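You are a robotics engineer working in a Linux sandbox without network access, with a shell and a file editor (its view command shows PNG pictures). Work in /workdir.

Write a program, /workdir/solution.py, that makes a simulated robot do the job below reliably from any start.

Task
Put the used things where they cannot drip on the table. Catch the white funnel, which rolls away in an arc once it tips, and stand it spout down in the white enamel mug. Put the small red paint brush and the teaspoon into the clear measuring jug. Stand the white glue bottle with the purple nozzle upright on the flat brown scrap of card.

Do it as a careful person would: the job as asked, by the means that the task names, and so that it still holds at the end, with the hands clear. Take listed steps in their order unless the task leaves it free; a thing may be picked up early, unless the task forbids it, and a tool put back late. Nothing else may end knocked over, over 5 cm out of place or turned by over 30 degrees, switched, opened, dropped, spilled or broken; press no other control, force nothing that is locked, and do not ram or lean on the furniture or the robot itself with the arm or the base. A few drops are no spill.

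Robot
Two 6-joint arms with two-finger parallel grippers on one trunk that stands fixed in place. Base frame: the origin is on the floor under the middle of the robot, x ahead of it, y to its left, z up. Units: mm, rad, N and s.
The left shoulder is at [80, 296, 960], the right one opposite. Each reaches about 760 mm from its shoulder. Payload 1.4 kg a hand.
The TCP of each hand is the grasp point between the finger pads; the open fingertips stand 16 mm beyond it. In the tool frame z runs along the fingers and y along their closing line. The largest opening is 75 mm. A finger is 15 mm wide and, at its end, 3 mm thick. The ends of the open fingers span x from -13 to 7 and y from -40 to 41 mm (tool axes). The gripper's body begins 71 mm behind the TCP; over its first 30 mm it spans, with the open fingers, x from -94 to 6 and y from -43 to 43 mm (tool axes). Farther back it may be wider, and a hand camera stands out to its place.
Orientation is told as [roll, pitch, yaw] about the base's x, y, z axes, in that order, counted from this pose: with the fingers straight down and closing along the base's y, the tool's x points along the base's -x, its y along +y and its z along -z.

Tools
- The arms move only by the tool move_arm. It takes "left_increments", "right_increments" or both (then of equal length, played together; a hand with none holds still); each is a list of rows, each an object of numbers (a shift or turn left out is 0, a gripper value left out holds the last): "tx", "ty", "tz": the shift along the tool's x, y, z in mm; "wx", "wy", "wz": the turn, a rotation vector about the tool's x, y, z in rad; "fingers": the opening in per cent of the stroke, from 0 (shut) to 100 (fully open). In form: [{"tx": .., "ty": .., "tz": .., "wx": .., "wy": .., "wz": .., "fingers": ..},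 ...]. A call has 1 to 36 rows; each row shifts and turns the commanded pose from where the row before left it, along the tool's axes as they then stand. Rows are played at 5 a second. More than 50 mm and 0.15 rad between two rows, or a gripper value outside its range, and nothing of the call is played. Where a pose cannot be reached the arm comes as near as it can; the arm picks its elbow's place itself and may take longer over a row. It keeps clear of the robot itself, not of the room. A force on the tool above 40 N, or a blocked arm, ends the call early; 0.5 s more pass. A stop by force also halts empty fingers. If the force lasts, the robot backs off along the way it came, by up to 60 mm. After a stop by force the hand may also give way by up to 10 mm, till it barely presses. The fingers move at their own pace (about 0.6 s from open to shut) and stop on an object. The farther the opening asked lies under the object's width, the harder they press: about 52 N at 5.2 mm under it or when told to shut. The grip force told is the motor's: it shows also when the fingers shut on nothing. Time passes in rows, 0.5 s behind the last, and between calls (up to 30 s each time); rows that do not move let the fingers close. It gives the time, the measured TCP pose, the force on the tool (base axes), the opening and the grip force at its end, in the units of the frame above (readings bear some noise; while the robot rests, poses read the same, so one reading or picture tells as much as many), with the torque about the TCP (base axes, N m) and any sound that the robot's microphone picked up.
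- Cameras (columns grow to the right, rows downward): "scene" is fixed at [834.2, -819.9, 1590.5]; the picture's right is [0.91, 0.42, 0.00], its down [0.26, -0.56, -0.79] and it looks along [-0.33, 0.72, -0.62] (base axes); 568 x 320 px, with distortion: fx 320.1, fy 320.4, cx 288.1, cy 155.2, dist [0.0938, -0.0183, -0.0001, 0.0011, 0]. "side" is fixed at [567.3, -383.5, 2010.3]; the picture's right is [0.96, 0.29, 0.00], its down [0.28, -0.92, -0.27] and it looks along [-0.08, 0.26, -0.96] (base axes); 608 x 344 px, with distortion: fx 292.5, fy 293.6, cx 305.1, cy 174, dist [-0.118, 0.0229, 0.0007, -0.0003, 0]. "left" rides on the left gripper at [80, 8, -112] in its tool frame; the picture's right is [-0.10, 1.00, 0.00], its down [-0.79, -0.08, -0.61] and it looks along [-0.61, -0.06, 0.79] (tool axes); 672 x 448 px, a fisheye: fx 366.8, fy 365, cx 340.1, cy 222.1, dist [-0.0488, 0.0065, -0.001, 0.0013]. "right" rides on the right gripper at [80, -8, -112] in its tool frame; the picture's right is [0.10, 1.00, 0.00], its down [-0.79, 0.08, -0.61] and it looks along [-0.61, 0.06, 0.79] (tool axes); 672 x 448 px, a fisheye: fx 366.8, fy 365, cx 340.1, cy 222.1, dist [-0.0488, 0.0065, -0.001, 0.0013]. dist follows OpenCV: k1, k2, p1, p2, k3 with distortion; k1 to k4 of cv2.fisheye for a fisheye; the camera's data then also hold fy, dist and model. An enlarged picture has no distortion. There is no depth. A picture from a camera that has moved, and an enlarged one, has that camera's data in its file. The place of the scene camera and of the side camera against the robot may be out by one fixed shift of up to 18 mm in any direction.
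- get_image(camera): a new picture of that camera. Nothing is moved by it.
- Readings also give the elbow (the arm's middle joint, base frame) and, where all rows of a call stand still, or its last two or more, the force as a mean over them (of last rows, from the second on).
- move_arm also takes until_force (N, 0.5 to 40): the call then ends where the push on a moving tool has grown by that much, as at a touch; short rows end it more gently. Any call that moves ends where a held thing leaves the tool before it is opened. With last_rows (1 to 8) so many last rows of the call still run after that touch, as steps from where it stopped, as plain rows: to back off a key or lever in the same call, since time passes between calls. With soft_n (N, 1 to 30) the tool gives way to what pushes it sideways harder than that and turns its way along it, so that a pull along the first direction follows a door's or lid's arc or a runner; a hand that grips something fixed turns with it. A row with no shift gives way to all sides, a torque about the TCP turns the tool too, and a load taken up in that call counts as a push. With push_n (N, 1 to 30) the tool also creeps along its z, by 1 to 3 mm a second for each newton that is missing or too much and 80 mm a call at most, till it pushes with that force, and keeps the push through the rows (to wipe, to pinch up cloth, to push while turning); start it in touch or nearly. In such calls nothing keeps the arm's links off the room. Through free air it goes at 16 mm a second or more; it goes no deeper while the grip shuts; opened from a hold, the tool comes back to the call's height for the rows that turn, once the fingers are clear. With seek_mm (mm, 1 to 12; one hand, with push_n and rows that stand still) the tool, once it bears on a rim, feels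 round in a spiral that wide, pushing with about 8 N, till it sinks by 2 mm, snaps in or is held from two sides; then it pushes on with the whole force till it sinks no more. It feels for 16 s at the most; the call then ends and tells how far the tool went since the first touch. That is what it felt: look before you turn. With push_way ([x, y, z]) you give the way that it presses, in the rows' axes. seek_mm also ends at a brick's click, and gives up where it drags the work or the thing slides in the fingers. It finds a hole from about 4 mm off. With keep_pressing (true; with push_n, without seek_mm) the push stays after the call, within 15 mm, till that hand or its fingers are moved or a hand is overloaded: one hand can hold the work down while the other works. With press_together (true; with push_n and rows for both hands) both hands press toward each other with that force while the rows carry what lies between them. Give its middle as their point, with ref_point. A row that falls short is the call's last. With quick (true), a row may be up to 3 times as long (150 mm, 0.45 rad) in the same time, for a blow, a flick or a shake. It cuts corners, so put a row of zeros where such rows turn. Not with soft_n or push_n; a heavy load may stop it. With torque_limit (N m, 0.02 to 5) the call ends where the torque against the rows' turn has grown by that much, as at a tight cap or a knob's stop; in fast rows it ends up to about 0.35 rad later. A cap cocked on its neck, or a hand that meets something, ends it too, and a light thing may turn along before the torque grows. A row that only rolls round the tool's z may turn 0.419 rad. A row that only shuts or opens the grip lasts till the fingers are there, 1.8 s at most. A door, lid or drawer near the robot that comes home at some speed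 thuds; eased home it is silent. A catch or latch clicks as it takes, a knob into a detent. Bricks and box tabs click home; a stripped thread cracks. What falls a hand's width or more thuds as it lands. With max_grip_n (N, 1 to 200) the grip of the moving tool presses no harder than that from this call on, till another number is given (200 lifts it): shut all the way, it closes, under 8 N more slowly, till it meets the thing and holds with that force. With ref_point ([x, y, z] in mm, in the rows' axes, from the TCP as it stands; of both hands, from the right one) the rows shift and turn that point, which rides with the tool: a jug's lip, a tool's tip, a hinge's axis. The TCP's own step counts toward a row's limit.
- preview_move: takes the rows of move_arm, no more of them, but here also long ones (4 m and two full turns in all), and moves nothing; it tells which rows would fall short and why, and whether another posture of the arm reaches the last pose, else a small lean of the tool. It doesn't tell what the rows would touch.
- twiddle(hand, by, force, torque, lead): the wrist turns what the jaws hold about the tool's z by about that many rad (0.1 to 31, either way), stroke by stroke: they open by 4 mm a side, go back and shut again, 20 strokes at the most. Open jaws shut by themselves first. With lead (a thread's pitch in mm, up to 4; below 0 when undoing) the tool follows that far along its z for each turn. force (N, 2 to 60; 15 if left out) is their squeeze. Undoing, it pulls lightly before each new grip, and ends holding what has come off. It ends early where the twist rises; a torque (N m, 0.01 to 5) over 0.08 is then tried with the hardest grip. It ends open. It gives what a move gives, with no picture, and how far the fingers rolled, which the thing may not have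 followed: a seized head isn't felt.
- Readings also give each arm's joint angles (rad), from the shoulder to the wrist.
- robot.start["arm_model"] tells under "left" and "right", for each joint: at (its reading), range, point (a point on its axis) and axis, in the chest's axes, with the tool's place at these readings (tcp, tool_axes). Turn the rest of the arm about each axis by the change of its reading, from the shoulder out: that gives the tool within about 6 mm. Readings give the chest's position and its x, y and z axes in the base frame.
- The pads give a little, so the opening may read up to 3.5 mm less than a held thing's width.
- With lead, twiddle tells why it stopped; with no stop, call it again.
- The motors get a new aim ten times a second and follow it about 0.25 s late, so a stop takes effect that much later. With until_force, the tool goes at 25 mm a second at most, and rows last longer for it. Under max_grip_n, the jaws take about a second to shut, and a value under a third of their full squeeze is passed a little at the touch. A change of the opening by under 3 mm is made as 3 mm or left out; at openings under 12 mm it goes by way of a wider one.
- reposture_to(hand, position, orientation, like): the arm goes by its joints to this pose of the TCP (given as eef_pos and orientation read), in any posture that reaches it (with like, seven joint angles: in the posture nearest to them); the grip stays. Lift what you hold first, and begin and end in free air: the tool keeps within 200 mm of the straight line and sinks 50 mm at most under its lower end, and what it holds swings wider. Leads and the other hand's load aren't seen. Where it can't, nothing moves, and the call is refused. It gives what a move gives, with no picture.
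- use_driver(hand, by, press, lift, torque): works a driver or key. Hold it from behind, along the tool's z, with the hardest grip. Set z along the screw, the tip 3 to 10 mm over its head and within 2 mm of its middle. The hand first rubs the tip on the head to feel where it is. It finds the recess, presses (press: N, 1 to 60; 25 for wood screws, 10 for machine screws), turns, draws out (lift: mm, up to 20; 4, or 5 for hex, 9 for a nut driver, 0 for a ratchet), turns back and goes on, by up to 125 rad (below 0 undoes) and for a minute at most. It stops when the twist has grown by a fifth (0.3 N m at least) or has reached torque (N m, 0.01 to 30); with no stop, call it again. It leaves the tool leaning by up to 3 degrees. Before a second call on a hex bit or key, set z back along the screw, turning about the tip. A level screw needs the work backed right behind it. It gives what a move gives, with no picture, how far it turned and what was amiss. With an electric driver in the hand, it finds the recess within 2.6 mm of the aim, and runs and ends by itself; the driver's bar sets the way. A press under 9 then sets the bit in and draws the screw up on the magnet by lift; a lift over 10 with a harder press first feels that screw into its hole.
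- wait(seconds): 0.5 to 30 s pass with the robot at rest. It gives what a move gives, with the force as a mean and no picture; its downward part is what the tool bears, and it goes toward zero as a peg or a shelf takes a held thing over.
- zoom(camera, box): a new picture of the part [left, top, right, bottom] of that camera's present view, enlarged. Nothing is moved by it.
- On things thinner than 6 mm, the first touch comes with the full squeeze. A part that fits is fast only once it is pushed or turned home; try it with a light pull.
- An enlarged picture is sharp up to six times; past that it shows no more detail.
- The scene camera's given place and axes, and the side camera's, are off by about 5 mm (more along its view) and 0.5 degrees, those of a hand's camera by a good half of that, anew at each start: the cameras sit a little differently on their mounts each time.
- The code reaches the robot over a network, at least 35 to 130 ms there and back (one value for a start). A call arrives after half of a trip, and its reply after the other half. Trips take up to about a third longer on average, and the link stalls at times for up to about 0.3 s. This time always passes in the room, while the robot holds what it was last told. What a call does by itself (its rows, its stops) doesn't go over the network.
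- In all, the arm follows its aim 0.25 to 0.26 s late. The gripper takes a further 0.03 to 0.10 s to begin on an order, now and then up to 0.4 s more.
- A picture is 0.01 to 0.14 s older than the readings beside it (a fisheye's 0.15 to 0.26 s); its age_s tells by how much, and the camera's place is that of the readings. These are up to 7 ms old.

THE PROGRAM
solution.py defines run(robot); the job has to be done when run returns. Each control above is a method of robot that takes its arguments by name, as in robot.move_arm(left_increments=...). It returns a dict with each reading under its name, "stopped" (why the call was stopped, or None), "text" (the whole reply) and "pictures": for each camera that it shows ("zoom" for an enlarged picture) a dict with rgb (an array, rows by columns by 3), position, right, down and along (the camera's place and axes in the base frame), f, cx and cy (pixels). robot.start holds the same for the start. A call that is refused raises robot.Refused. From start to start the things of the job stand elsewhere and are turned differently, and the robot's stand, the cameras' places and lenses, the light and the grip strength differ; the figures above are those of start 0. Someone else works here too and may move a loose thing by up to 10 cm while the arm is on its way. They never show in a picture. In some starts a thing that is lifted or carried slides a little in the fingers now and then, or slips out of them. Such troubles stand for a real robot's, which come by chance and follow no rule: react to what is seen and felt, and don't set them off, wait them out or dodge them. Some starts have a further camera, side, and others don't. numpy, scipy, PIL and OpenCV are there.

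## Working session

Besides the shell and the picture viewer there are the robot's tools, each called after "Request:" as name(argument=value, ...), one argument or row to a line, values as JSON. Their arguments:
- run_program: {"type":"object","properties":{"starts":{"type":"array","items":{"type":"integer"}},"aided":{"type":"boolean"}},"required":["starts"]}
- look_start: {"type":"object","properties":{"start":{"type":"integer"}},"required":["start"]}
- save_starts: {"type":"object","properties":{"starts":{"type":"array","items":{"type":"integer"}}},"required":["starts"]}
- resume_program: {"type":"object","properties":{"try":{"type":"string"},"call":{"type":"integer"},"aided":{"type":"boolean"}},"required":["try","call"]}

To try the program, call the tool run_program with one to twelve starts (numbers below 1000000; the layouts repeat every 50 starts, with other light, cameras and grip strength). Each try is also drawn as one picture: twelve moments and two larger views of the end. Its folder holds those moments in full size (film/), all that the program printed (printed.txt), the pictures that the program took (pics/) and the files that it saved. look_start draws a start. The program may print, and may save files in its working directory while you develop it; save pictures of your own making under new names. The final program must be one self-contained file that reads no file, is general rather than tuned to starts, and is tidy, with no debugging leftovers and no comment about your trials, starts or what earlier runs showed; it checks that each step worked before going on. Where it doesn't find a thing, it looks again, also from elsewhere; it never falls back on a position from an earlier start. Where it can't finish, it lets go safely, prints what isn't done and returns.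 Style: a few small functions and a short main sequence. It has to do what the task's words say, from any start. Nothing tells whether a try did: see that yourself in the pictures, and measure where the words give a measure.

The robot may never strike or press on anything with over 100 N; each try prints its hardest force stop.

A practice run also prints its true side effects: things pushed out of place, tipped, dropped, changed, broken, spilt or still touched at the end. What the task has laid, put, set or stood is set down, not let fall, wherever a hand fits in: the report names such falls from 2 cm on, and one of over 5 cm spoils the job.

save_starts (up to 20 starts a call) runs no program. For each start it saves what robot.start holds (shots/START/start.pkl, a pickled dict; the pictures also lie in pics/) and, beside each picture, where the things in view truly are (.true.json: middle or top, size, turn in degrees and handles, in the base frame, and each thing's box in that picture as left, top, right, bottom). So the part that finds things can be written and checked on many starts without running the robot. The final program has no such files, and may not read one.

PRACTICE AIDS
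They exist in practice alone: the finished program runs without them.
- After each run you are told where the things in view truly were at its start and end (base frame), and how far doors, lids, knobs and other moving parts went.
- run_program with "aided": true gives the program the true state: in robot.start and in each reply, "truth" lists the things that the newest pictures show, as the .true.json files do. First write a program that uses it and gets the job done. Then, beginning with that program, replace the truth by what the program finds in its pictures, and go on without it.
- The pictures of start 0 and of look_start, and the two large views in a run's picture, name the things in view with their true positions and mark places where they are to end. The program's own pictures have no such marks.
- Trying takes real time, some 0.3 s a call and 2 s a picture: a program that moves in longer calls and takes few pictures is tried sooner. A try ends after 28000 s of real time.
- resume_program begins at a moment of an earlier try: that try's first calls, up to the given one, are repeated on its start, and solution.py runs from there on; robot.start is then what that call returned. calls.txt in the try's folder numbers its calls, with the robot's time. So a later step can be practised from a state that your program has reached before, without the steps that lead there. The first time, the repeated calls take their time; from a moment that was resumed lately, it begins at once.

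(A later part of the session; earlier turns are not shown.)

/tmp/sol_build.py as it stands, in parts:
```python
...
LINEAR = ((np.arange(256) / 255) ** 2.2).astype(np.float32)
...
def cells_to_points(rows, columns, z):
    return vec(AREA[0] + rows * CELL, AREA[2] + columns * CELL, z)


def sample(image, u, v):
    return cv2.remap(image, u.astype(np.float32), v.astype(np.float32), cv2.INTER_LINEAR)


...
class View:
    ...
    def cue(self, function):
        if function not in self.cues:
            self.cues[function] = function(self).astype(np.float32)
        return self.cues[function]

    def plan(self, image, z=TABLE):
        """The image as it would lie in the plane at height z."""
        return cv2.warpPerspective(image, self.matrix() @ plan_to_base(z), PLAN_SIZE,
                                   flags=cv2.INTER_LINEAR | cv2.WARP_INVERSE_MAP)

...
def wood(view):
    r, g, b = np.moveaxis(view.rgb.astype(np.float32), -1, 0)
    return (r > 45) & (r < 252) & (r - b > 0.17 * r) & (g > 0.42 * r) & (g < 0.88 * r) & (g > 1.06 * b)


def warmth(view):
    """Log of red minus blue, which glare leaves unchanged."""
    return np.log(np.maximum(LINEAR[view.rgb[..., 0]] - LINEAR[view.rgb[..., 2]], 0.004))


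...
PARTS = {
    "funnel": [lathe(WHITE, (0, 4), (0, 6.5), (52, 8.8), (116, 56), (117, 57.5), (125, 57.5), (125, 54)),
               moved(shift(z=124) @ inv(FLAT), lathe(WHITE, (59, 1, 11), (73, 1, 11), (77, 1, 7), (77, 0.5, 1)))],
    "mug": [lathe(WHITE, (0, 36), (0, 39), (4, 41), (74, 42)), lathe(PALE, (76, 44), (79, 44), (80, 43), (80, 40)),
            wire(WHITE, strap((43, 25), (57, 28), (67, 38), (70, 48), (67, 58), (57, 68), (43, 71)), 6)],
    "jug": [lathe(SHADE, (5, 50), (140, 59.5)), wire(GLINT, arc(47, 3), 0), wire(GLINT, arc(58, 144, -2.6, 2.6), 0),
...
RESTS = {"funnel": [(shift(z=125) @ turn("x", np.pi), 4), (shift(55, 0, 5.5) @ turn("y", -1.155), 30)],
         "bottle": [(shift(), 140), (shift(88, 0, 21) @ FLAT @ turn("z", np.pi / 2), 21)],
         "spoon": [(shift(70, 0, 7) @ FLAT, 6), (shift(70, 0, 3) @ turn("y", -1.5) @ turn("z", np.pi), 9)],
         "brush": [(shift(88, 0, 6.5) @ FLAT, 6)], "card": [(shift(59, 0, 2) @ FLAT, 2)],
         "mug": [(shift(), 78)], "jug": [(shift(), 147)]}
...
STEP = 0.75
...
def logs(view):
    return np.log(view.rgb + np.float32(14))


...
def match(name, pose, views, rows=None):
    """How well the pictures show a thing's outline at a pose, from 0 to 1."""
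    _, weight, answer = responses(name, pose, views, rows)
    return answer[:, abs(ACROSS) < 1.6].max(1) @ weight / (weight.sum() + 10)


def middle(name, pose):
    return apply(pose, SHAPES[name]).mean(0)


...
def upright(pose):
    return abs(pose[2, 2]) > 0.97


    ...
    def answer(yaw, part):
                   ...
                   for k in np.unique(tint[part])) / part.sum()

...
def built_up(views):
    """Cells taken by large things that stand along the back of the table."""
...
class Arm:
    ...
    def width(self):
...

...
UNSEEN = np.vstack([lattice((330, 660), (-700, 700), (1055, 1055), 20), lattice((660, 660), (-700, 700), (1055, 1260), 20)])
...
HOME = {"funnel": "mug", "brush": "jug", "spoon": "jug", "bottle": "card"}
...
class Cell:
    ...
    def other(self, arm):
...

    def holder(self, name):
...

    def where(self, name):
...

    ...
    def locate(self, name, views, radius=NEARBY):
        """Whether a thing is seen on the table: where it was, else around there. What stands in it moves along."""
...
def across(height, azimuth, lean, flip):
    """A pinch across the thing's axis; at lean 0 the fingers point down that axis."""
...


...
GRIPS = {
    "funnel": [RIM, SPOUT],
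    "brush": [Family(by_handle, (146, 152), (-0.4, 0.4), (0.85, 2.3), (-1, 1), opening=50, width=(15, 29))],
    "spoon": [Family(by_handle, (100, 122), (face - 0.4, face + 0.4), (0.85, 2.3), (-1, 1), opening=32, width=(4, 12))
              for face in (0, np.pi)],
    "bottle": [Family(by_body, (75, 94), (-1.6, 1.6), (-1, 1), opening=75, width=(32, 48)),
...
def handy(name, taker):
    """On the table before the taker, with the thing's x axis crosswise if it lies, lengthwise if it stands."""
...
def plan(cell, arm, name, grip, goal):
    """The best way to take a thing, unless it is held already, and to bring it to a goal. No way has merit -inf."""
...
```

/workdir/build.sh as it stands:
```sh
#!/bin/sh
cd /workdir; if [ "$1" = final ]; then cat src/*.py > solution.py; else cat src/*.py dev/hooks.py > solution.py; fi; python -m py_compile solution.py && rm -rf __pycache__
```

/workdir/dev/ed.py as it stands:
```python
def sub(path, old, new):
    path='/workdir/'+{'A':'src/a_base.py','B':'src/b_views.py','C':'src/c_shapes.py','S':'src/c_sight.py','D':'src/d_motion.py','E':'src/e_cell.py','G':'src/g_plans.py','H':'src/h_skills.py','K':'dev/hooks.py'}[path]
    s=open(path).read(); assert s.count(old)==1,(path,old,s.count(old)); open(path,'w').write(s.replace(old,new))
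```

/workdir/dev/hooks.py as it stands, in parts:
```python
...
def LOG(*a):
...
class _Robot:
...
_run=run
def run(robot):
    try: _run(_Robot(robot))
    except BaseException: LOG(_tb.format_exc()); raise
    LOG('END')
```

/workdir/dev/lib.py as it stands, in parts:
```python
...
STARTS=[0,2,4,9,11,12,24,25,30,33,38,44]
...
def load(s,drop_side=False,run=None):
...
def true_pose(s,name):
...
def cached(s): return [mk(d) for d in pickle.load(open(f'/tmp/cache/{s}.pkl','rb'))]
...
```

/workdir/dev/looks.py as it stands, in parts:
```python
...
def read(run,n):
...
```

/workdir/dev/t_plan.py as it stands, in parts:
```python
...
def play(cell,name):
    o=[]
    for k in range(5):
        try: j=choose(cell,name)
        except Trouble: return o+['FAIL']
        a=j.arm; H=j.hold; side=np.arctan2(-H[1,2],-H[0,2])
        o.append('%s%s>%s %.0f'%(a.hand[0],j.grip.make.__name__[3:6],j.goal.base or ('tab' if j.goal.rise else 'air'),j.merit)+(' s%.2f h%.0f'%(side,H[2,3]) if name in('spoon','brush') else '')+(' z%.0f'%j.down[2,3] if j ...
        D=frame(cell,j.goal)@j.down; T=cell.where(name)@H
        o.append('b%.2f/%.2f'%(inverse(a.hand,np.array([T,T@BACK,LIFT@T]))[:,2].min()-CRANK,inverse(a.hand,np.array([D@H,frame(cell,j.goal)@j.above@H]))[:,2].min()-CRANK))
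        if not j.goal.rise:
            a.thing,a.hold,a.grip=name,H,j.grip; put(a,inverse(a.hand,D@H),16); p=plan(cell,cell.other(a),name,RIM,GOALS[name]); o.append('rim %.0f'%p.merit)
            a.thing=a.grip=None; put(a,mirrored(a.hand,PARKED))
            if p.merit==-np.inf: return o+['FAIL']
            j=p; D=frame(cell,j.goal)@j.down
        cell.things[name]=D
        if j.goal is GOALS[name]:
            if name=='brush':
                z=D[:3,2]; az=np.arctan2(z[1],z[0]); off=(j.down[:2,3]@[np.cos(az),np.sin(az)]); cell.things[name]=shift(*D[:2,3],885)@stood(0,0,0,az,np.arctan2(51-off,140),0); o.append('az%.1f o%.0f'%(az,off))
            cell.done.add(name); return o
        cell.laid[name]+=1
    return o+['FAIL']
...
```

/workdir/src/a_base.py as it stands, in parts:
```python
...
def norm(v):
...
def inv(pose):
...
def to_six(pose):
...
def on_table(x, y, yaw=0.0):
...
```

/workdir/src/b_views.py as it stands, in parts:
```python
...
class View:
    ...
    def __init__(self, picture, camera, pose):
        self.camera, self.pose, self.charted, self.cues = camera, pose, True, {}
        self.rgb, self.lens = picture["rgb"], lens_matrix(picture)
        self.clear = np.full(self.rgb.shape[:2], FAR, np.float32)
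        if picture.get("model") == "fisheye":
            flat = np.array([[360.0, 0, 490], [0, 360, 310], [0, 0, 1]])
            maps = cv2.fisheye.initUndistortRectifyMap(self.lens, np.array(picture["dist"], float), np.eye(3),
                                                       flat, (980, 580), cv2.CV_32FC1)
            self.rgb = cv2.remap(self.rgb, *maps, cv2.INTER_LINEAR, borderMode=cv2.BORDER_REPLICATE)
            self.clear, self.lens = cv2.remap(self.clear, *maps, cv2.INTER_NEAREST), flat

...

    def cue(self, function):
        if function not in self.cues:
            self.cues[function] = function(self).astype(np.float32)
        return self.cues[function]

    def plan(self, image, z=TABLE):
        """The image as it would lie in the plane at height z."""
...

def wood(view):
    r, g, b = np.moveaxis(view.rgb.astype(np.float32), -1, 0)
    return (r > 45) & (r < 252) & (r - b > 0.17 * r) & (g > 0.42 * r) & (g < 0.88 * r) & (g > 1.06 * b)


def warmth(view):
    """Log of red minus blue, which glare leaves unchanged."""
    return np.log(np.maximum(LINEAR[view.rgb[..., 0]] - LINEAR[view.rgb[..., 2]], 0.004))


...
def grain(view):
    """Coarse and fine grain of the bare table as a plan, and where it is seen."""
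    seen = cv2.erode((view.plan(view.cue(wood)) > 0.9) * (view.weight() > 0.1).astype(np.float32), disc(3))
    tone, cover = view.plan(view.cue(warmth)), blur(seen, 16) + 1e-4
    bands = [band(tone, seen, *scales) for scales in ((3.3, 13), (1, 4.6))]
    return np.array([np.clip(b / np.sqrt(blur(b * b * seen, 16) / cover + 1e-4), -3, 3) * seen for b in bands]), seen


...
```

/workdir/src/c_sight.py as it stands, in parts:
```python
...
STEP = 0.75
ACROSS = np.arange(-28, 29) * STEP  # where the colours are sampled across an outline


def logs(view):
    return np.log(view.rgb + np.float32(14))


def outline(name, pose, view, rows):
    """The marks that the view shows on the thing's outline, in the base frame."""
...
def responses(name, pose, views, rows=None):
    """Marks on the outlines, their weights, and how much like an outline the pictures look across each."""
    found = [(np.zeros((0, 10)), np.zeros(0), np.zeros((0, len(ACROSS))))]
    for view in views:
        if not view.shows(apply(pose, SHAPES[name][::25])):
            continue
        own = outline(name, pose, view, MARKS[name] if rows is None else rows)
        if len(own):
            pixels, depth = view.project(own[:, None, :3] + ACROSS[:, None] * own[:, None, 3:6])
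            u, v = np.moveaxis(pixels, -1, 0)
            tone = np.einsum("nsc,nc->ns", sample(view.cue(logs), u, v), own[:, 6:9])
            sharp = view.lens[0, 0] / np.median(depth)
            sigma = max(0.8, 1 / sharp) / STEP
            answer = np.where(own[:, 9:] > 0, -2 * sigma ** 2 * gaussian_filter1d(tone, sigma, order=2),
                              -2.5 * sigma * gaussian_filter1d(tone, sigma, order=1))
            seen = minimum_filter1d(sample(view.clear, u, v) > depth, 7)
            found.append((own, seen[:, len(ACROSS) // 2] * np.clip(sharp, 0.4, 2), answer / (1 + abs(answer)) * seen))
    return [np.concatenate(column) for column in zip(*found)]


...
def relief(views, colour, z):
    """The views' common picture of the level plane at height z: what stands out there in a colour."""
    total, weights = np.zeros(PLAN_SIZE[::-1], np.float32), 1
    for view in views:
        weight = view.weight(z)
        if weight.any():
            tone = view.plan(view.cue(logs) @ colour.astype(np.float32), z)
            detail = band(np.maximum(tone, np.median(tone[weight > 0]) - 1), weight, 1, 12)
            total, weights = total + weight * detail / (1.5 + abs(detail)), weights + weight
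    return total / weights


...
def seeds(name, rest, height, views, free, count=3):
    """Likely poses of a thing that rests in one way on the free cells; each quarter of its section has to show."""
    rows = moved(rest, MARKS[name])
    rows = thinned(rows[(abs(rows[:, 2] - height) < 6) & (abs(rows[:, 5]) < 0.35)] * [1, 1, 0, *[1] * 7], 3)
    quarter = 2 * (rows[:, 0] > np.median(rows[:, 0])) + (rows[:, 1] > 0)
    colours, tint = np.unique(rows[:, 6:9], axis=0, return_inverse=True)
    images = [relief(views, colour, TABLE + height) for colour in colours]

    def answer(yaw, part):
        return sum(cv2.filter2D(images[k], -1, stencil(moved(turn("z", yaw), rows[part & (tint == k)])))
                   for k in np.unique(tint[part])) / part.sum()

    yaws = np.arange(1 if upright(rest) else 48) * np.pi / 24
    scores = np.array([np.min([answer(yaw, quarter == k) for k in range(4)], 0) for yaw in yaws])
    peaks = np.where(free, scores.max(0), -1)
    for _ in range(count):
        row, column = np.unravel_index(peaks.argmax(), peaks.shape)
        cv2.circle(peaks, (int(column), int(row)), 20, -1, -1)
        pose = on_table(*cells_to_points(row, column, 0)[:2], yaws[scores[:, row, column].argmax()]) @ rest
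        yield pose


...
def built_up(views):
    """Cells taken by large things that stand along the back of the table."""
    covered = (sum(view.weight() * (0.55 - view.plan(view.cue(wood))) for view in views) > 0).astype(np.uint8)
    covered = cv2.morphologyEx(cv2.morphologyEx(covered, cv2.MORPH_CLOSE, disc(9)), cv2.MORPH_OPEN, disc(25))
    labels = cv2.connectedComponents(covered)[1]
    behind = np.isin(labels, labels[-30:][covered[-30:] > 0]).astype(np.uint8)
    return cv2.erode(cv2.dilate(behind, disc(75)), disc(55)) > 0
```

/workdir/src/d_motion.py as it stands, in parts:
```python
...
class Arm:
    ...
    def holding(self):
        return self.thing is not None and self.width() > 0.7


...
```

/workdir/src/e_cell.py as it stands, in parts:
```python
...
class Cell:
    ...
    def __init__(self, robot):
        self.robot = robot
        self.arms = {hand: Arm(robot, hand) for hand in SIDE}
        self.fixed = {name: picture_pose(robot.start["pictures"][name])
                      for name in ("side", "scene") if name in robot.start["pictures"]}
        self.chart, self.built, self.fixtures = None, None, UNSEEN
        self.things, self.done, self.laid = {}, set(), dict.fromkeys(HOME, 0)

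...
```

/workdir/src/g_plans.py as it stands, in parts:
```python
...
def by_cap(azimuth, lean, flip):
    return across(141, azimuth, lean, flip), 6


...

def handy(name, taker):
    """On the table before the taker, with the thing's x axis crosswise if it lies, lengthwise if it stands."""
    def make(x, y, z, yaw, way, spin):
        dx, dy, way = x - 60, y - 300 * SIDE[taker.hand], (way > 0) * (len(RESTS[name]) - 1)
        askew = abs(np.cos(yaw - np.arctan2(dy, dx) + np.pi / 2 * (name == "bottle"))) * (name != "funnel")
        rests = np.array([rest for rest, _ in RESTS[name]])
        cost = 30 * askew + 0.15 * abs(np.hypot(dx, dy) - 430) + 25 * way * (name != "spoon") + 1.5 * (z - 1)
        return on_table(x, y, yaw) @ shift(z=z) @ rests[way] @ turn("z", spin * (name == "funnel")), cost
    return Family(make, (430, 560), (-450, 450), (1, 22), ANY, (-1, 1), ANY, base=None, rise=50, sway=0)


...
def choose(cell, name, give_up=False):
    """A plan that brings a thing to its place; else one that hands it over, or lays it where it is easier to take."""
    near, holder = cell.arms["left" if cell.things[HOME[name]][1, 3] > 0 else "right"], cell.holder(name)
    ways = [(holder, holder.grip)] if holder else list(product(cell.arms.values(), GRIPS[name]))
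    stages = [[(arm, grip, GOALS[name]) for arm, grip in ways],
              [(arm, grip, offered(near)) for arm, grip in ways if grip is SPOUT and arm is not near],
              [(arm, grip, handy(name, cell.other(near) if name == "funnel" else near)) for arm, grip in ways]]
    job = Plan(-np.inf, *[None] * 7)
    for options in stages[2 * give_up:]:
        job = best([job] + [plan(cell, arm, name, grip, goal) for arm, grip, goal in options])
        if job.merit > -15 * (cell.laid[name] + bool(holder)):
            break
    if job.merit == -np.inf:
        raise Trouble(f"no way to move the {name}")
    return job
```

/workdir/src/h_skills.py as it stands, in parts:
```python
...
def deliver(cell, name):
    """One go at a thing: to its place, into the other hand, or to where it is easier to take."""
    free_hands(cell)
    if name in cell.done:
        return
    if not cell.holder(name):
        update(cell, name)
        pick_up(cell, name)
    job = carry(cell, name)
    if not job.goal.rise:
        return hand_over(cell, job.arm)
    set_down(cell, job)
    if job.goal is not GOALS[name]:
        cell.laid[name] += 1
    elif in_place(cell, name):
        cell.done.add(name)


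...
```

```bash
cd /workdir/dev; export OMP_NUM_THREADS=1; python - <<'E'
from ed import sub
# lay-down: never the same place twice, and rather by the arm that takes it next
sub('G','''def handy(name, taker):
    """On the table before the taker, with the thing's x axis crosswise if it lies, lengthwise if it stands."""
''','''def handy(name, giver, taker, tried):
    """On the table before the taker, in line with its reach and away from the places already tried."""
''')
sub('G','''25 * way * (name != "spoon") + 1.5 * (z - 1)
''','''25 * way * (name != "spoon") + 1.5 * (z - 1)
        cost += 8 * (giver is not taker) + sum(30 * np.exp(-(np.hypot(x - a, y - b) / 80) ** 2) for a, b, _ in tried)
''')
sub('G','''    ways = [(holder, holder.grip)] if holder else list(product(cell.arms.values(), GRIPS[name]))
''','''    taker, tried = cell.other(near) if name == "funnel" else near, cell.laid[name]
    ways = [(holder, holder.grip)] if holder else list(product(cell.arms.values(), GRIPS[name]))
''')
sub('G','handy(name, cell.other(near) if name == "funnel" else near))','handy(name, arm, taker, tried))')
sub('G','(cell.laid[name] + bool(holder))','(len(tried) + bool(holder))')
sub('E','dict.fromkeys(HOME, 0)','{name: [] for name in HOME}')
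sub('H','cell.laid[name] += 1','cell.laid[name].append(middle(name, cell.things[name]))')
sub('G','return across(141, azimuth, lean, flip), 6','return across(141, azimuth, lean, flip), 15')
sub('D','''        return self.thing is not None and self.width() > 0.7''','''        """Whether the fingers still have their thing; the bottle's nozzle alone gives no hold."""
        return self.thing is not None and self.width() > (20 if self.thing == "bottle" else 0.7)''')
# no cached float pictures
sub('B','self.camera, self.pose, self.charted, self.cues = camera, pose, True, {}','self.camera, self.pose, self.charted = camera, pose, True')
sub('B','''    def cue(self, function):
        if function not in self.cues:
            self.cues[function] = function(self).astype(np.float32)
        return self.cues[function]

''','')
sub('B','''def wood(view):
    r, g, b = np.moveaxis(view.rgb.astype(np.float32), -1, 0)
    return (r > 45) & (r < 252) & (r - b > 0.17 * r) & (g > 0.42 * r) & (g < 0.88 * r) & (g > 1.06 * b)
''','''def wood(view):
    """Where on the table the view shows the colour of its wood."""
    r, g, b = cv2.split(view.rgb.astype(np.float32))
    mask = (r > 45) & (r < 252) & (r - b > 0.17 * r) & (g > 0.42 * r) & (g < 0.88 * r) & (g > 1.06 * b)
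    return view.plan(mask.astype(np.float32))
''')
sub('B','''    return np.log(np.maximum(LINEAR[view.rgb[..., 0]] - LINEAR[view.rgb[..., 2]], 0.004))''','''    r, _, b = cv2.split(cv2.LUT(view.rgb, LINEAR))
    return view.plan(np.log(np.maximum(r - b, 0.004)))''')
sub('B','(view.plan(view.cue(wood)) > 0.9)','(wood(view) > 0.9)')
sub('B','view.plan(view.cue(warmth))','warmth(view)')
sub('S','view.plan(view.cue(wood))','wood(view)')
sub('S','''def logs(view):
    return np.log(view.rgb + np.float32(14))


''','')
sub('S','''ACROSS = np.arange(-28, 29) * STEP  # where the colours are sampled across an outline
''','''ACROSS = np.arange(-28, 29) * STEP  # where the colours are sampled across an outline
LOGS = np.log(np.arange(256, dtype=np.float32) + 14)
''')
sub('S','sample(view.cue(logs), u, v)','LOGS[sample(view.rgb, u, v)]')
sub('S','tone = view.plan(view.cue(logs) @ colour.astype(np.float32), z)','tone = cv2.LUT(view.plan(view.rgb, z), LOGS) @ colour.astype(np.float32)')
sub('S','''    yaws = np.arange(1 if upright(rest) else 48) * np.pi / 24
    scores = np.array([np.min([answer(yaw, quarter == k) for k in range(4)], 0) for yaw in yaws])
    peaks = np.where(free, scores.max(0), -1)
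''','''    peaks, yaws = np.full(free.shape, -1.0), np.zeros(free.shape)
    for yaw in np.arange(1 if upright(rest) else 48) * np.pi / 24:
        score = np.min([answer(yaw, quarter == k) for k in range(4)], 0)
        better = free & (score > peaks)
        peaks[better], yaws[better] = score[better], yaw
''')
sub('S','''        pose = on_table(*cells_to_points(row, column, 0)[:2], yaws[scores[:, row, column].argmax()]) @ rest
        yield pose
''','''        yield on_table(*cells_to_points(row, column, 0)[:2], yaws[row, column]) @ rest
''')
sub('K',"    LOG('END')","    import resource; LOG('END rss MB',resource.getrusage(0).ru_maxrss//1024)")
s=open('t_plan.py').read().replace('cell.laid[name]+=1','cell.laid[name].append(middle(name,D))'); open('t_plan.py','w').write(s)
E
cat t_seek.py; cat looks.py; ls /tmp/cache | head -30; (python t_plan.py 26 27 spoon & python t_plan.py 0 20 bottle; wait)
```

```text
from lib import *
for s in STARTS[int(sys.argv[1])::2]:
    V=cached(s); o=[]
    if len(sys.argv)>2: V=[v for v in V if v.camera in sys.argv[2].split(',')]
    t=time.time(); cell=load(s)[0]; cell.built=built_up(V)
    for name in PARTS:
        try:
            cell.locate(name,V); p=cell.things[name]; T=true_pose(s,name)@RESTS[name][0][0]
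            o.append('%s %.2f d%.0f a%.0f'%(name[:3],match(name,p,V),norm(middle(name,p)-middle(name,T)),np.degrees(norm(to_six(inv(p)@T)[3:]))))
        except Trouble as e: o.append(str(e))
    print(s,' | '.join(o),'%.0fs'%(time.time()-t),flush=True)
from lib import *
def read(run,n):
    d=pickle.load(open('/workdir/runs/%s/look%03d.pkl'%(run,n),'rb')); V=[]
    for x in d['views']:
        x=dict(x); x['rgb']=cv2.imdecode(x.pop('jpg'),1); x['clear']=cv2.imdecode(x.pop('png'),-1).astype(np.float32); V.append(mk(x))
    d['views']=V
    if d['built'] is not None: d['built']=np.unpackbits(d['built'])[:PLAN_SIZE[0]*PLAN_SIZE[1]].reshape(PLAN_SIZE[::-1])>0
    return d
if __name__=='__main__':
    out=[]
    for n in map(int,sys.argv[2].split(',')):
        d=read(sys.argv[1],n); cams=sys.argv[3].split(',') if len(sys.argv)>3 else None
        for v in d['views']:
            if cams and v.camera not in cams: continue
            im=np.ascontiguousarray(v.rgb)
            if len(sys.argv)>4:
                for name in sys.argv[4].split(','):
                    a=[a for a in d['arms'].values() if a['thing']==name]; P=a[0]['pose']@inv(a[0]['hold']) if a else d['things'][name]
                    for q in v.project(outline(name,P,v,MARKS[name])[:,:3])[0]: cv2.circle(im,tuple(map(int,np.round(q))),1,(0,255,0),-1)
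            im=cv2.resize(im,(600,345),interpolation=cv2.INTER_AREA); cv2.putText(im,'%d %s'%(n,v.camera),(5,18),0,0.6,(255,255,0),2); out.append(im)
    save('/tmp/a.png',sheet(out[:12],3))
0.pkl
11.pkl
12.pkl
2.pkl
24.pkl
25.pkl
30.pkl
33.pkl
38.pkl
4.pkl
44.pkl
9.pkl
fits.pkl
0 bot: lbod>card 29 b2.34/0.61
1 bot: lcap>card 17 b2.13/0.65
2 bot: lbod>card 31 b1.97/0.80
3 bot: lbod>card 32 b2.31/0.89
26 spo: lhan>tab 19 s0.00 h94 b0.98/0.98 rhan>tab 26 s0.02 h105 b0.91/0.94 rhan>jug 24 s0.05 h124 z11 b0.82/0.90
4 bot: lbod>card 29 b2.19/0.58
5 bot: lcap>card 17 b1.80/0.90
6 bot: lbod>card 32 b2.21/0.76
7 bot: lbod>card 31 b2.14/0.71
8 bot: lbod>card 21 b1.58/0.80
9 bot: lbod>card 30 b1.89/0.65
10 bot: lbod>card 30 b1.99/0.62
11 bot: lbod>card 29 b1.78/0.56
12 bot: lbod>card 32 b1.68/0.84
13 bot: lbod>card 31 b2.31/0.66
14 bot: lbod>card 30 b2.11/0.61
15 bot: rbod>card 27 b0.87/0.62
16 bot: lbod>card 31 b1.27/0.76
17 bot: lbod>card 20 b1.40/0.55
18 bot: lcap>card 17 b2.27/0.88
19 bot: lcap>card 17 b2.30/0.73
```

```bash
cd /workdir/dev; export OMP_NUM_THREADS=1; cat > t_seek.py <<'E'
from lib import *
for s in STARTS[int(sys.argv[1])::2]:
    V=cached(s); o=[]
    if len(sys.argv)>2: V=[v for v in V if v.camera in sys.argv[2].split(',')]
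    for v in V: v.charted=True
    t=time.time(); cell=load(s)[0]; cell.built=built_up(V)
    for name in PARTS:
        if cell.locate(name,V):
            p=cell.things[name]; T=true_pose(s,name)@RESTS[name][0][0]
            o.append('%s %.2f d%.0f a%.0f'%(name[:3],match(name,p,V),norm(middle(name,p)-middle(name,T)),np.degrees(norm(to_six(inv(p)@T)[3:]))))
        else: o.append(name+' UNSEEN')
    import resource
    print(s,' | '.join(o),'%.0fs'%(time.time()-t),resource.getrusage(0).ru_maxrss//1024,flush=True)
E
(python t_seek.py 0 & python t_seek.py 1; wait); echo; (python t_seek.py 0 scene,left,right & python t_seek.py 1 scene,left,right; wait)
```

```text
0 fun 0.63 d2 a4 | mug 0.62 d2 a2 | jug 0.60 d5 a4 | bot 0.56 d2 a2 | bru 0.64 d5 a1 | spo 0.53 d4 a1 | car 0.64 d1 a179 64s 244
2 fun 0.67 d1 a2 | mug 0.54 d1 a3 | jug 0.59 d2 a0 | bot 0.56 d2 a180 | bru 0.66 d3 a0 | spo 0.67 d1 a1 | car 0.60 d2 a1 69s 261
4 fun 0.68 d5 a1 | mug 0.64 d5 a3 | jug 0.55 d6 a5 | bot 0.60 d4 a176 | bru 0.63 d8 a0 | spo 0.52 d6 a0 | car 0.68 d5 a179 64s 261
9 fun 0.68 d6 a1 | mug 0.62 d8 a5 | jug 0.57 d6 a5 | bot 0.57 d5 a177 | bru 0.65 d6 a0 | spo 0.68 d6 a1 | car 0.68 d9 a0 67s 271
12 fun 0.67 d8 a2 | mug 0.56 d7 a0 | jug 0.57 d8 a1 | bot 0.46 d8 a177 | bru 0.71 d10 a1 | spo 0.59 d8 a0 | car 0.68 d8 a179 60s 271
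11 fun 0.65 d8 a4 | mug 0.59 d7 a5 | jug 0.58 d9 a3 | bot 0.57 d7 a177 | bru 0.69 d9 a0 | spo 0.65 d7 a1 | car 0.68 d8 a1 71s 271
24 fun 0.61 d11 a5 | mug 0.63 d9 a2 | jug 0.59 d14 a5 | bot 0.50 d8 a1 | bru 0.65 d15 a1 | spo 0.59 d13 a1 | car 0.67 d11 a179 61s 271
25 fun 0.65 d11 a3 | mug 0.58 d15 a2 | jug 0.57 d8 a0 | bot 0.59 d16 a1 | bru 0.66 d8 a1 | spo 0.58 d11 a1 | car 0.56 d14 a2 68s 273
30 fun 0.65 d9 a2 | mug 0.63 d8 a1 | jug 0.58 d10 a1 | bot 0.48 d8 a178 | bru 0.65 d9 a1 | spo 0.57 d8 a0 | car 0.69 d11 a179 64s 271
33 fun 0.65 d14 a6 | mug 0.64 d11 a2 | jug 0.57 d14 a4 | bot 0.57 d9 a1 | bru 0.69 d13 a0 | spo 0.63 d12 a2 | car 0.69 d15 a0 73s 292
38 fun 0.66 d9 a3 | mug 0.60 d8 a2 | jug 0.59 d12 a1 | bot 0.57 d7 a3 | bru 0.62 d9 a1 | spo 0.58 d9 a1 | car 0.66 d10 a178 57s 271
44 fun 0.67 d3 a1 | mug 0.62 d3 a2 | jug 0.59 d2 a1 | bot 0.56 d3 a179 | bru 0.60 d6 a0 | spo 0.56 d3 a1 | car 0.67 d4 a180 60s 292

0 fun 0.63 d2 a4 | mug 0.61 d2 a2 | jug 0.56 d5 a4 | bot 0.55 d2 a3 | bru 0.62 d5 a1 | spo 0.52 d5 a1 | car 0.62 d1 a179 51s 237
2 fun 0.67 d1 a2 | mug 0.53 d1 a3 | jug 0.51 d2 a0 | bot 0.56 d2 a180 | bru 0.65 d3 a0 | spo 0.67 d1 a1 | car 0.58 d2 a179 54s 250
4 fun 0.67 d5 a1 | mug 0.63 d5 a3 | jug 0.52 d7 a5 | bot 0.58 d4 a176 | bru 0.62 d8 a0 | spo 0.49 d6 a0 | car 0.67 d6 a1 54s 253
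9 fun 0.67 d6 a1 | mug 0.60 d8 a5 | jug 0.54 d5 a5 | bot 0.54 d5 a178 | bru 0.63 d6 a0 | spo 0.67 d9 a2 | car 0.68 d9 a0 56s 261
12 fun 0.65 d7 a2 | mug 0.54 d7 a0 | jug 0.50 d8 a1 | bot 0.45 d7 a176 | bru 0.69 d10 a0 | spo 0.58 d8 a0 | car 0.68 d8 a179 48s 261
11 fun 0.65 d8 a4 | mug 0.60 d7 a5 | jug 0.56 d9 a3 | bot 0.56 d6 a178 | bru 0.68 d9 a0 | spo 0.64 d6 a1 | car 0.67 d8 a179 59s 263
Still running in the background as job /tmp/bash_jobs.1000/798bf353460d (pid 15900).
```

```bash
sleep 150; cat /tmp/bash_jobs.1000/798bf353460d/stdout | tail -7; cd /workdir/dev; python - <<'E'
from ed import sub
sub('K',"    try: _run(_Robot(robot))","    import os; LOG(os.getcwd())\n    try: _run(_Robot(robot))")
E
cd ..; ./build.sh; rm -rf runs/01[0-6]_*/look*.pkl
```

```text
11 fun 0.65 d8 a4 | mug 0.60 d7 a5 | jug 0.56 d9 a3 | bot 0.56 d6 a178 | bru 0.68 d9 a0 | spo 0.64 d6 a1 | car 0.67 d8 a179 59s 263
25 fun 0.63 d11 a3 | mug 0.56 d15 a2 | jug 0.54 d8 a0 | bot 0.57 d16 a2 | bru 0.64 d8 a1 | spo 0.56 d10 a1 | car 0.51 d13 a2 51s 262
24 fun 0.60 d11 a5 | mug 0.61 d10 a2 | jug 0.55 d14 a5 | bot 0.50 d9 a179 | bru 0.64 d15 a0 | spo 0.59 d12 a1 | car 0.67 d11 a179 48s 263
30 fun 0.63 d9 a2 | mug 0.62 d8 a1 | jug 0.54 d10 a1 | bot 0.49 d7 a176 | bru 0.65 d9 a1 | spo 0.55 d4 a0 | car 0.68 d10 a179 46s 263
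33 fun 0.63 d13 a6 | mug 0.60 d11 a2 | jug 0.55 d14 a4 | bot 0.53 d9 a2 | bru 0.67 d13 a0 | spo 0.62 d11 a2 | car 0.68 d15 a0 50s 279
38 fun 0.66 d9 a3 | mug 0.60 d8 a2 | jug 0.57 d12 a1 | bot 0.57 d7 a3 | bru 0.60 d8 a1 | spo 0.58 d8 a1 | car 0.66 d10 a179 47s 263
44 fun 0.64 d3 a1 | mug 0.61 d1 a2 | jug 0.54 d3 a1 | bot 0.55 d2 a179 | bru 0.56 d6 a0 | spo 0.53 d3 a1 | car 0.69 d2 a1 48s 279
```

Request:
run_program(
  starts=[17,26,7,49,31,36],
  aided=true,
)

```text
start 17: the program ran to its end; ended at 550 s after 523 calls; force stops 0; side effects: none; picture: runs/020_start17/film.png
truly, at the start (base frame, mm): funnel middle [555.0, -49.0, 942.0], turned 91.0 degrees; enamel mug middle [600.0, 209.0, 920.0], turned 1.0 degrees; paint brush middle [445.0, -242.0, 887.0], turned 147.0 degrees; measuring jug middle [709.0, -276.0, 952.0], turned -93.0 degrees; teaspoon middle [414.0, -58.0, 887.0], turned 76.0 degrees; glue bottle middle [430.0, 332.0, 967.0], turned -62.0 degrees; scrap card middle [729.0, 90.0, 881.0], turned -90.0 degrees; sanding block middle [480.0, -650.0, 895.0], turned -90.0 degrees
truly, at the end (base frame, mm): funnel middle [574.0, 208.0, 946.0], turned -156.0 degrees; enamel mug middle [600.0, 209.0, 920.0], turned 1.0 degrees; paint brush middle [743.0, -261.0, 970.0], turned 180.0 degrees; measuring jug middle [708.0, -274.0, 952.0], turned -92.0 degrees; teaspoon middle [726.0, -247.0, 947.0], turned -165.0 degrees; glue bottle middle [725.0, 88.0, 970.0], turned -87.0 degrees; scrap card middle [729.0, 90.0, 881.0], turned -90.0 degrees
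truly, parts that move: cooler latch turns from 0 (shut) to 90 (open) degrees: -0 at the start, -0 to -0 on the way, -0 at the end; tool case clasp turns from 0 (shut) to 75 (open) degrees: 0 at the start, 0 to 0 on the way, 0 at the end; plain end carrying handle turns from 0 (shut) to 168 (open) degrees: -0 at the start, -0 to -0 on the way, -0 at the end; tool case lid turns from 0 (shut) to 105 (open) degrees: -0 at the start, -0 to -0 on the way, -0 at the end; drain end carrying handle turns from 0 (shut) to 168 (open) degrees: -0 at the start, -0 to -0 on the way, -0 at the end; cooler lid turns from 0 (shut) to 100 (open) degrees: -0 at the start, -0 to -0 on the way, -0 at the end
spoon: the spoon has moved
spoon: the right arm stopped: right hand out of reach, approached as far as the arm can

start 26: the program ran to its end; ended at 789 s after 613 calls; force stops 0; side effects: none; picture: runs/020_start26/film.png
truly, at the start (base frame, mm): funnel middle [530.0, 140.0, 942.0], turned 90.0 degrees; enamel mug middle [535.0, 295.0, 920.0], turned 94.0 degrees; paint brush middle [399.0, -259.0, 887.0], turned 98.0 degrees; measuring jug middle [559.0, -182.0, 952.0], turned 0.0 degrees; teaspoon middle [526.0, 31.0, 887.0], turned 171.0 degrees; glue bottle middle [395.0, 237.0, 967.0], turned 89.0 degrees; scrap card middle [679.0, 190.0, 881.0], turned -90.0 degrees; sanding block middle [430.0, -550.0, 895.0], turned -90.0 degrees
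truly, at the end (base frame, mm): funnel middle [540.0, 269.0, 946.0], turned -102.0 degrees; enamel mug middle [535.0, 295.0, 920.0], turned 94.0 degrees; paint brush middle [586.0, -182.0, 971.0], turned -180.0 degrees; measuring jug middle [559.0, -182.0, 952.0], turned 0.0 degrees; teaspoon middle [449.0, -453.0, 902.0], turned 76.0 degrees; glue bottle middle [680.0, 193.0, 970.0], turned 105.0 degrees; scrap card middle [679.0, 190.0, 881.0], turned -90.0 degrees; sanding block middle [426.0, -557.0, 895.0], turned -88.0 degrees
truly, parts that move: cooler latch turns from 0 (shut) to 90 (open) degrees: -0 at the start, -0 to -0 on the way, -0 at the end; tool case clasp turns from 0 (shut) to 75 (open) degrees: 0 at the start, 0 to 0 on the way, 0 at the end; cooler lid turns from 0 (shut) to 100 (open) degrees: -0 at the start, -0 to -0 on the way, -0 at the end; drain end carrying handle turns from 0 (shut) to 168 (open) degrees: -0 at the start, -0 to -0 on the way, -0 at the end
spoon: something is in the way of the right arm
spoon: something is in the way of the right arm
spoon: something is in the way of the right arm
spoon: something is in the way of the right arm
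spoon: something is in the way of the right arm
spoon: something is in the way of the right arm
spoon: something is in the way of the right arm
spoon: something is in the way of the right arm
spoon: something is in the way of the right arm
Not done: the spoon is not in its place.

start 7: the program ran to its end; ended at 780 s after 671 calls; force stops 0; side effects: none; picture: runs/020_start7/film.png
truly, at the start (base frame, mm): funnel middle [601.0, -27.0, 942.0], turned 3.0 degrees; enamel mug middle [597.0, 279.0, 920.0], turned 155.0 degrees; paint brush middle [475.0, -468.0, 887.0], turned -9.0 degrees; measuring jug middle [589.0, -234.0, 952.0], turned 160.0 degrees; teaspoon middle [422.0, -29.0, 887.0], turned -99.0 degrees; glue bottle middle [424.0, 316.0, 967.0], turned -33.0 degrees; scrap card middle [729.0, 90.0, 881.0], turned -90.0 degrees; sanding block middle [480.0, -650.0, 895.0], turned -90.0 degrees
truly, at the end (base frame, mm): funnel middle [614.0, 265.0, 946.0], turned -66.0 degrees; enamel mug middle [597.0, 279.0, 920.0], turned 155.0 degrees; paint brush middle [619.0, -213.0, 970.0], turned -179.0 degrees; measuring jug middle [568.0, -209.0, 952.0], turned 157.0 degrees; teaspoon middle [586.0, -215.0, 934.0], turned 132.0 degrees; glue bottle middle [730.0, 90.0, 970.0], turned -16.0 degrees; scrap card middle [729.0, 90.0, 881.0], turned -90.0 degrees
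truly, parts that move: cooler latch turns from 0 (shut) to 90 (open) degrees: -0 at the start, -0 to -0 on the way, -0 at the end; tool case clasp turns from 0 (shut) to 75 (open) degrees: 0 at the start, 0 to 0 on the way, 0 at the end; plain end carrying handle turns from 0 (shut) to 168 (open) degrees: -0 at the start, -0 to -0 on the way, -0 at the end; tool case lid turns from 0 (shut) to 105 (open) degrees: -0 at the start, -0 to -0 on the way, -0 at the end; cooler lid turns from 0 (shut) to 100 (open) degrees: -0 at the start, -0 to -0 on the way, -0 at the end; drain end carrying handle turns from 0 (shut) to 168 (open) degrees: -0 at the start, -0 to -0 on the way, -0 at the end
brush: the right arm stopped: stopped in row 6 (right hand): the held thing left the tool; the commanded pose is now the measured one
spoon: the right arm stopped: stopped in row 7 (right hand): the held thing left the tool; the commanded pose is now the measured one

start 49: the program ran to its end; ended at 527 s after 526 calls; force stops 0; side effects: none; picture: runs/020_start49/film.png
truly, at the start (base frame, mm): funnel middle [551.0, 37.0, 942.0], turned -35.0 degrees; enamel mug middle [633.0, 249.0, 920.0], turned -24.0 degrees; paint brush middle [480.0, -455.0, 887.0], turned -118.0 degrees; measuring jug middle [733.0, -430.0, 952.0], turned -79.0 degrees; teaspoon middle [581.0, -189.0, 887.0], turned -42.0 degrees; glue bottle middle [407.0, 155.0, 967.0], turned -15.0 degrees; scrap card middle [729.0, 40.0, 881.0], turned -90.0 degrees; sanding block middle [480.0, -700.0, 895.0], turned -90.0 degrees
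truly, at the end (base frame, mm): funnel middle [626.0, 260.0, 946.0], turned 43.0 degrees; enamel mug middle [633.0, 249.0, 920.0], turned -24.0 degrees; paint brush middle [767.0, -421.0, 971.0], turned 179.0 degrees; measuring jug middle [731.0, -431.0, 952.0], turned -81.0 degrees; teaspoon middle [798.0, -237.0, 888.0], turned 113.0 degrees; glue bottle middle [729.0, 41.0, 970.0], turned -27.0 degrees; scrap card middle [729.0, 40.0, 881.0], turned -90.0 degrees
truly, parts that move: cooler latch turns from 0 (shut) to 90 (open) degrees: -0 at the start, -0 to -0 on the way, -0 at the end; tool case clasp turns from 0 (shut) to 75 (open) degrees: 0 at the start, 0 to 0 on the way, 0 at the end; tool case lid turns from 0 (shut) to 105 (open) degrees: -0 at the start, -0 to -0 on the way, -0 at the end; plain end carrying handle turns from 0 (shut) to 168 (open) degrees: -0 at the start, -0 to -0 on the way, -0 at the end; cooler lid turns from 0 (shut) to 100 (open) degrees: -0 at the start, -0 to -0 on the way, -0 at the end; drain end carrying handle turns from 0 (shut) to 168 (open) degrees: -0 at the start, -0 to -0 on the way, -0 at the end
spoon: the right arm stopped: stopped in row 10 (right hand): the held thing left the tool; the commanded pose is now the measured one
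spoon: no way to move the spoon
spoon: no way to move the spoon
spoon: no way to move the spoon
spoon: no way to move the spoon
spoon: no way to move the spoon
spoon: no way to move the spoon
spoon: no way to move the spoon
spoon: no way to move the spoon
spoon: no way to move the spoon
Not done: the spoon is not in its place.

start 31: the program ran to its end; ended at 454 s after 396 calls; force stops 0; side effects: none; picture: runs/020_start31/film.png
truly, at the start (base frame, mm): funnel middle [546.0, 56.0, 942.0], turned 145.0 degrees; enamel mug middle [606.0, 273.0, 920.0], turned 173.0 degrees; paint brush middle [451.0, -465.0, 887.0], turned 56.0 degrees; measuring jug middle [688.0, -428.0, 952.0], turned -103.0 degrees; teaspoon middle [498.0, -204.0, 887.0], turned -71.0 degrees; glue bottle middle [415.0, 304.0, 967.0], turned 108.0 degrees; scrap card middle [729.0, 40.0, 881.0], turned -90.0 degrees; sanding block middle [480.0, -700.0, 895.0], turned -90.0 degrees
truly, at the end (base frame, mm): funnel middle [613.0, 269.0, 946.0], turned -147.0 degrees; enamel mug middle [606.0, 273.0, 920.0], turned 173.0 degrees; paint brush middle [723.0, -405.0, 970.0], turned -177.0 degrees; measuring jug middle [686.0, -424.0, 952.0], turned -99.0 degrees; teaspoon middle [703.0, -394.0, 946.0], turned -159.0 degrees; glue bottle middle [728.0, 40.0, 970.0], turned 116.0 degrees; scrap card middle [729.0, 40.0, 881.0], turned -90.0 degrees
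truly, parts that move: cooler latch turns from 0 (shut) to 90 (open) degrees: -0 at the start, -0 to -0 on the way, -0 at the end; tool case lid turns from 0 (shut) to 105 (open) degrees: -0 at the start, -0 to -0 on the way, -0 at the end; tool case clasp turns from 0 (shut) to 75 (open) degrees: 0 at the start, 0 to 0 on the way, 0 at the end; plain end carrying handle turns from 0 (shut) to 168 (open) degrees: -0 at the start, -0 to -0 on the way, -0 at the end; cooler lid turns from 0 (shut) to 100 (open) degrees: -0 at the start, -0 to -0 on the way, -0 at the end; drain end carrying handle turns from 0 (shut) to 168 (open) degrees: -0 at the start, -0 to -0 on the way, -0 at the end

start 36: the program ran to its end; ended at 460 s after 417 calls; force stops 0; side effects: none; picture: runs/020_start36/film.png
truly, at the start (base frame, mm): funnel middle [614.0, -24.0, 942.0], turned -88.0 degrees; enamel mug middle [570.0, 367.0, 920.0], turned 38.0 degrees; paint brush middle [469.0, -328.0, 887.0], turned 73.0 degrees; measuring jug middle [626.0, -334.0, 952.0], turned 119.0 degrees; teaspoon middle [481.0, -1.0, 887.0], turned 85.0 degrees; glue bottle middle [434.0, 221.0, 967.0], turned -22.0 degrees; scrap card middle [729.0, 90.0, 881.0], turned -90.0 degrees; sanding block middle [480.0, -650.0, 895.0], turned -90.0 degrees
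truly, at the end (base frame, mm): funnel middle [549.0, 368.0, 946.0], turned 118.0 degrees; enamel mug middle [570.0, 367.0, 920.0], turned 38.0 degrees; paint brush middle [668.0, -343.0, 970.0], turned -177.0 degrees; measuring jug middle [626.0, -334.0, 952.0], turned 119.0 degrees; teaspoon middle [655.0, -360.0, 949.0], turned 161.0 degrees; glue bottle middle [732.0, 93.0, 970.0], turned -21.0 degrees; scrap card middle [729.0, 90.0, 881.0], turned -90.0 degrees
truly, parts that move: cooler latch turns from 0 (shut) to 90 (open) degrees: -0 at the start, -0 to -0 on the way, -0 at the end; tool case clasp turns from 0 (shut) to 75 (open) degrees: 0 at the start, 0 to 0 on the way, 0 at the end; plain end carrying handle turns from 0 (shut) to 168 (open) degrees: -0 at the start, -0 to -0 on the way, -0 at the end; tool case lid turns from 0 (shut) to 105 (open) degrees: -0 at the start, -0 to -0 on the way, -0 at the end; cooler lid turns from 0 (shut) to 100 (open) degrees: -0 at the start, -0 to -0 on the way, -0 at the end; drain end carrying handle turns from 0 (shut) to 168 (open) degrees: -0 at the start, -0 to -0 on the way, -0 at the end
funnel: the funnel has moved
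```

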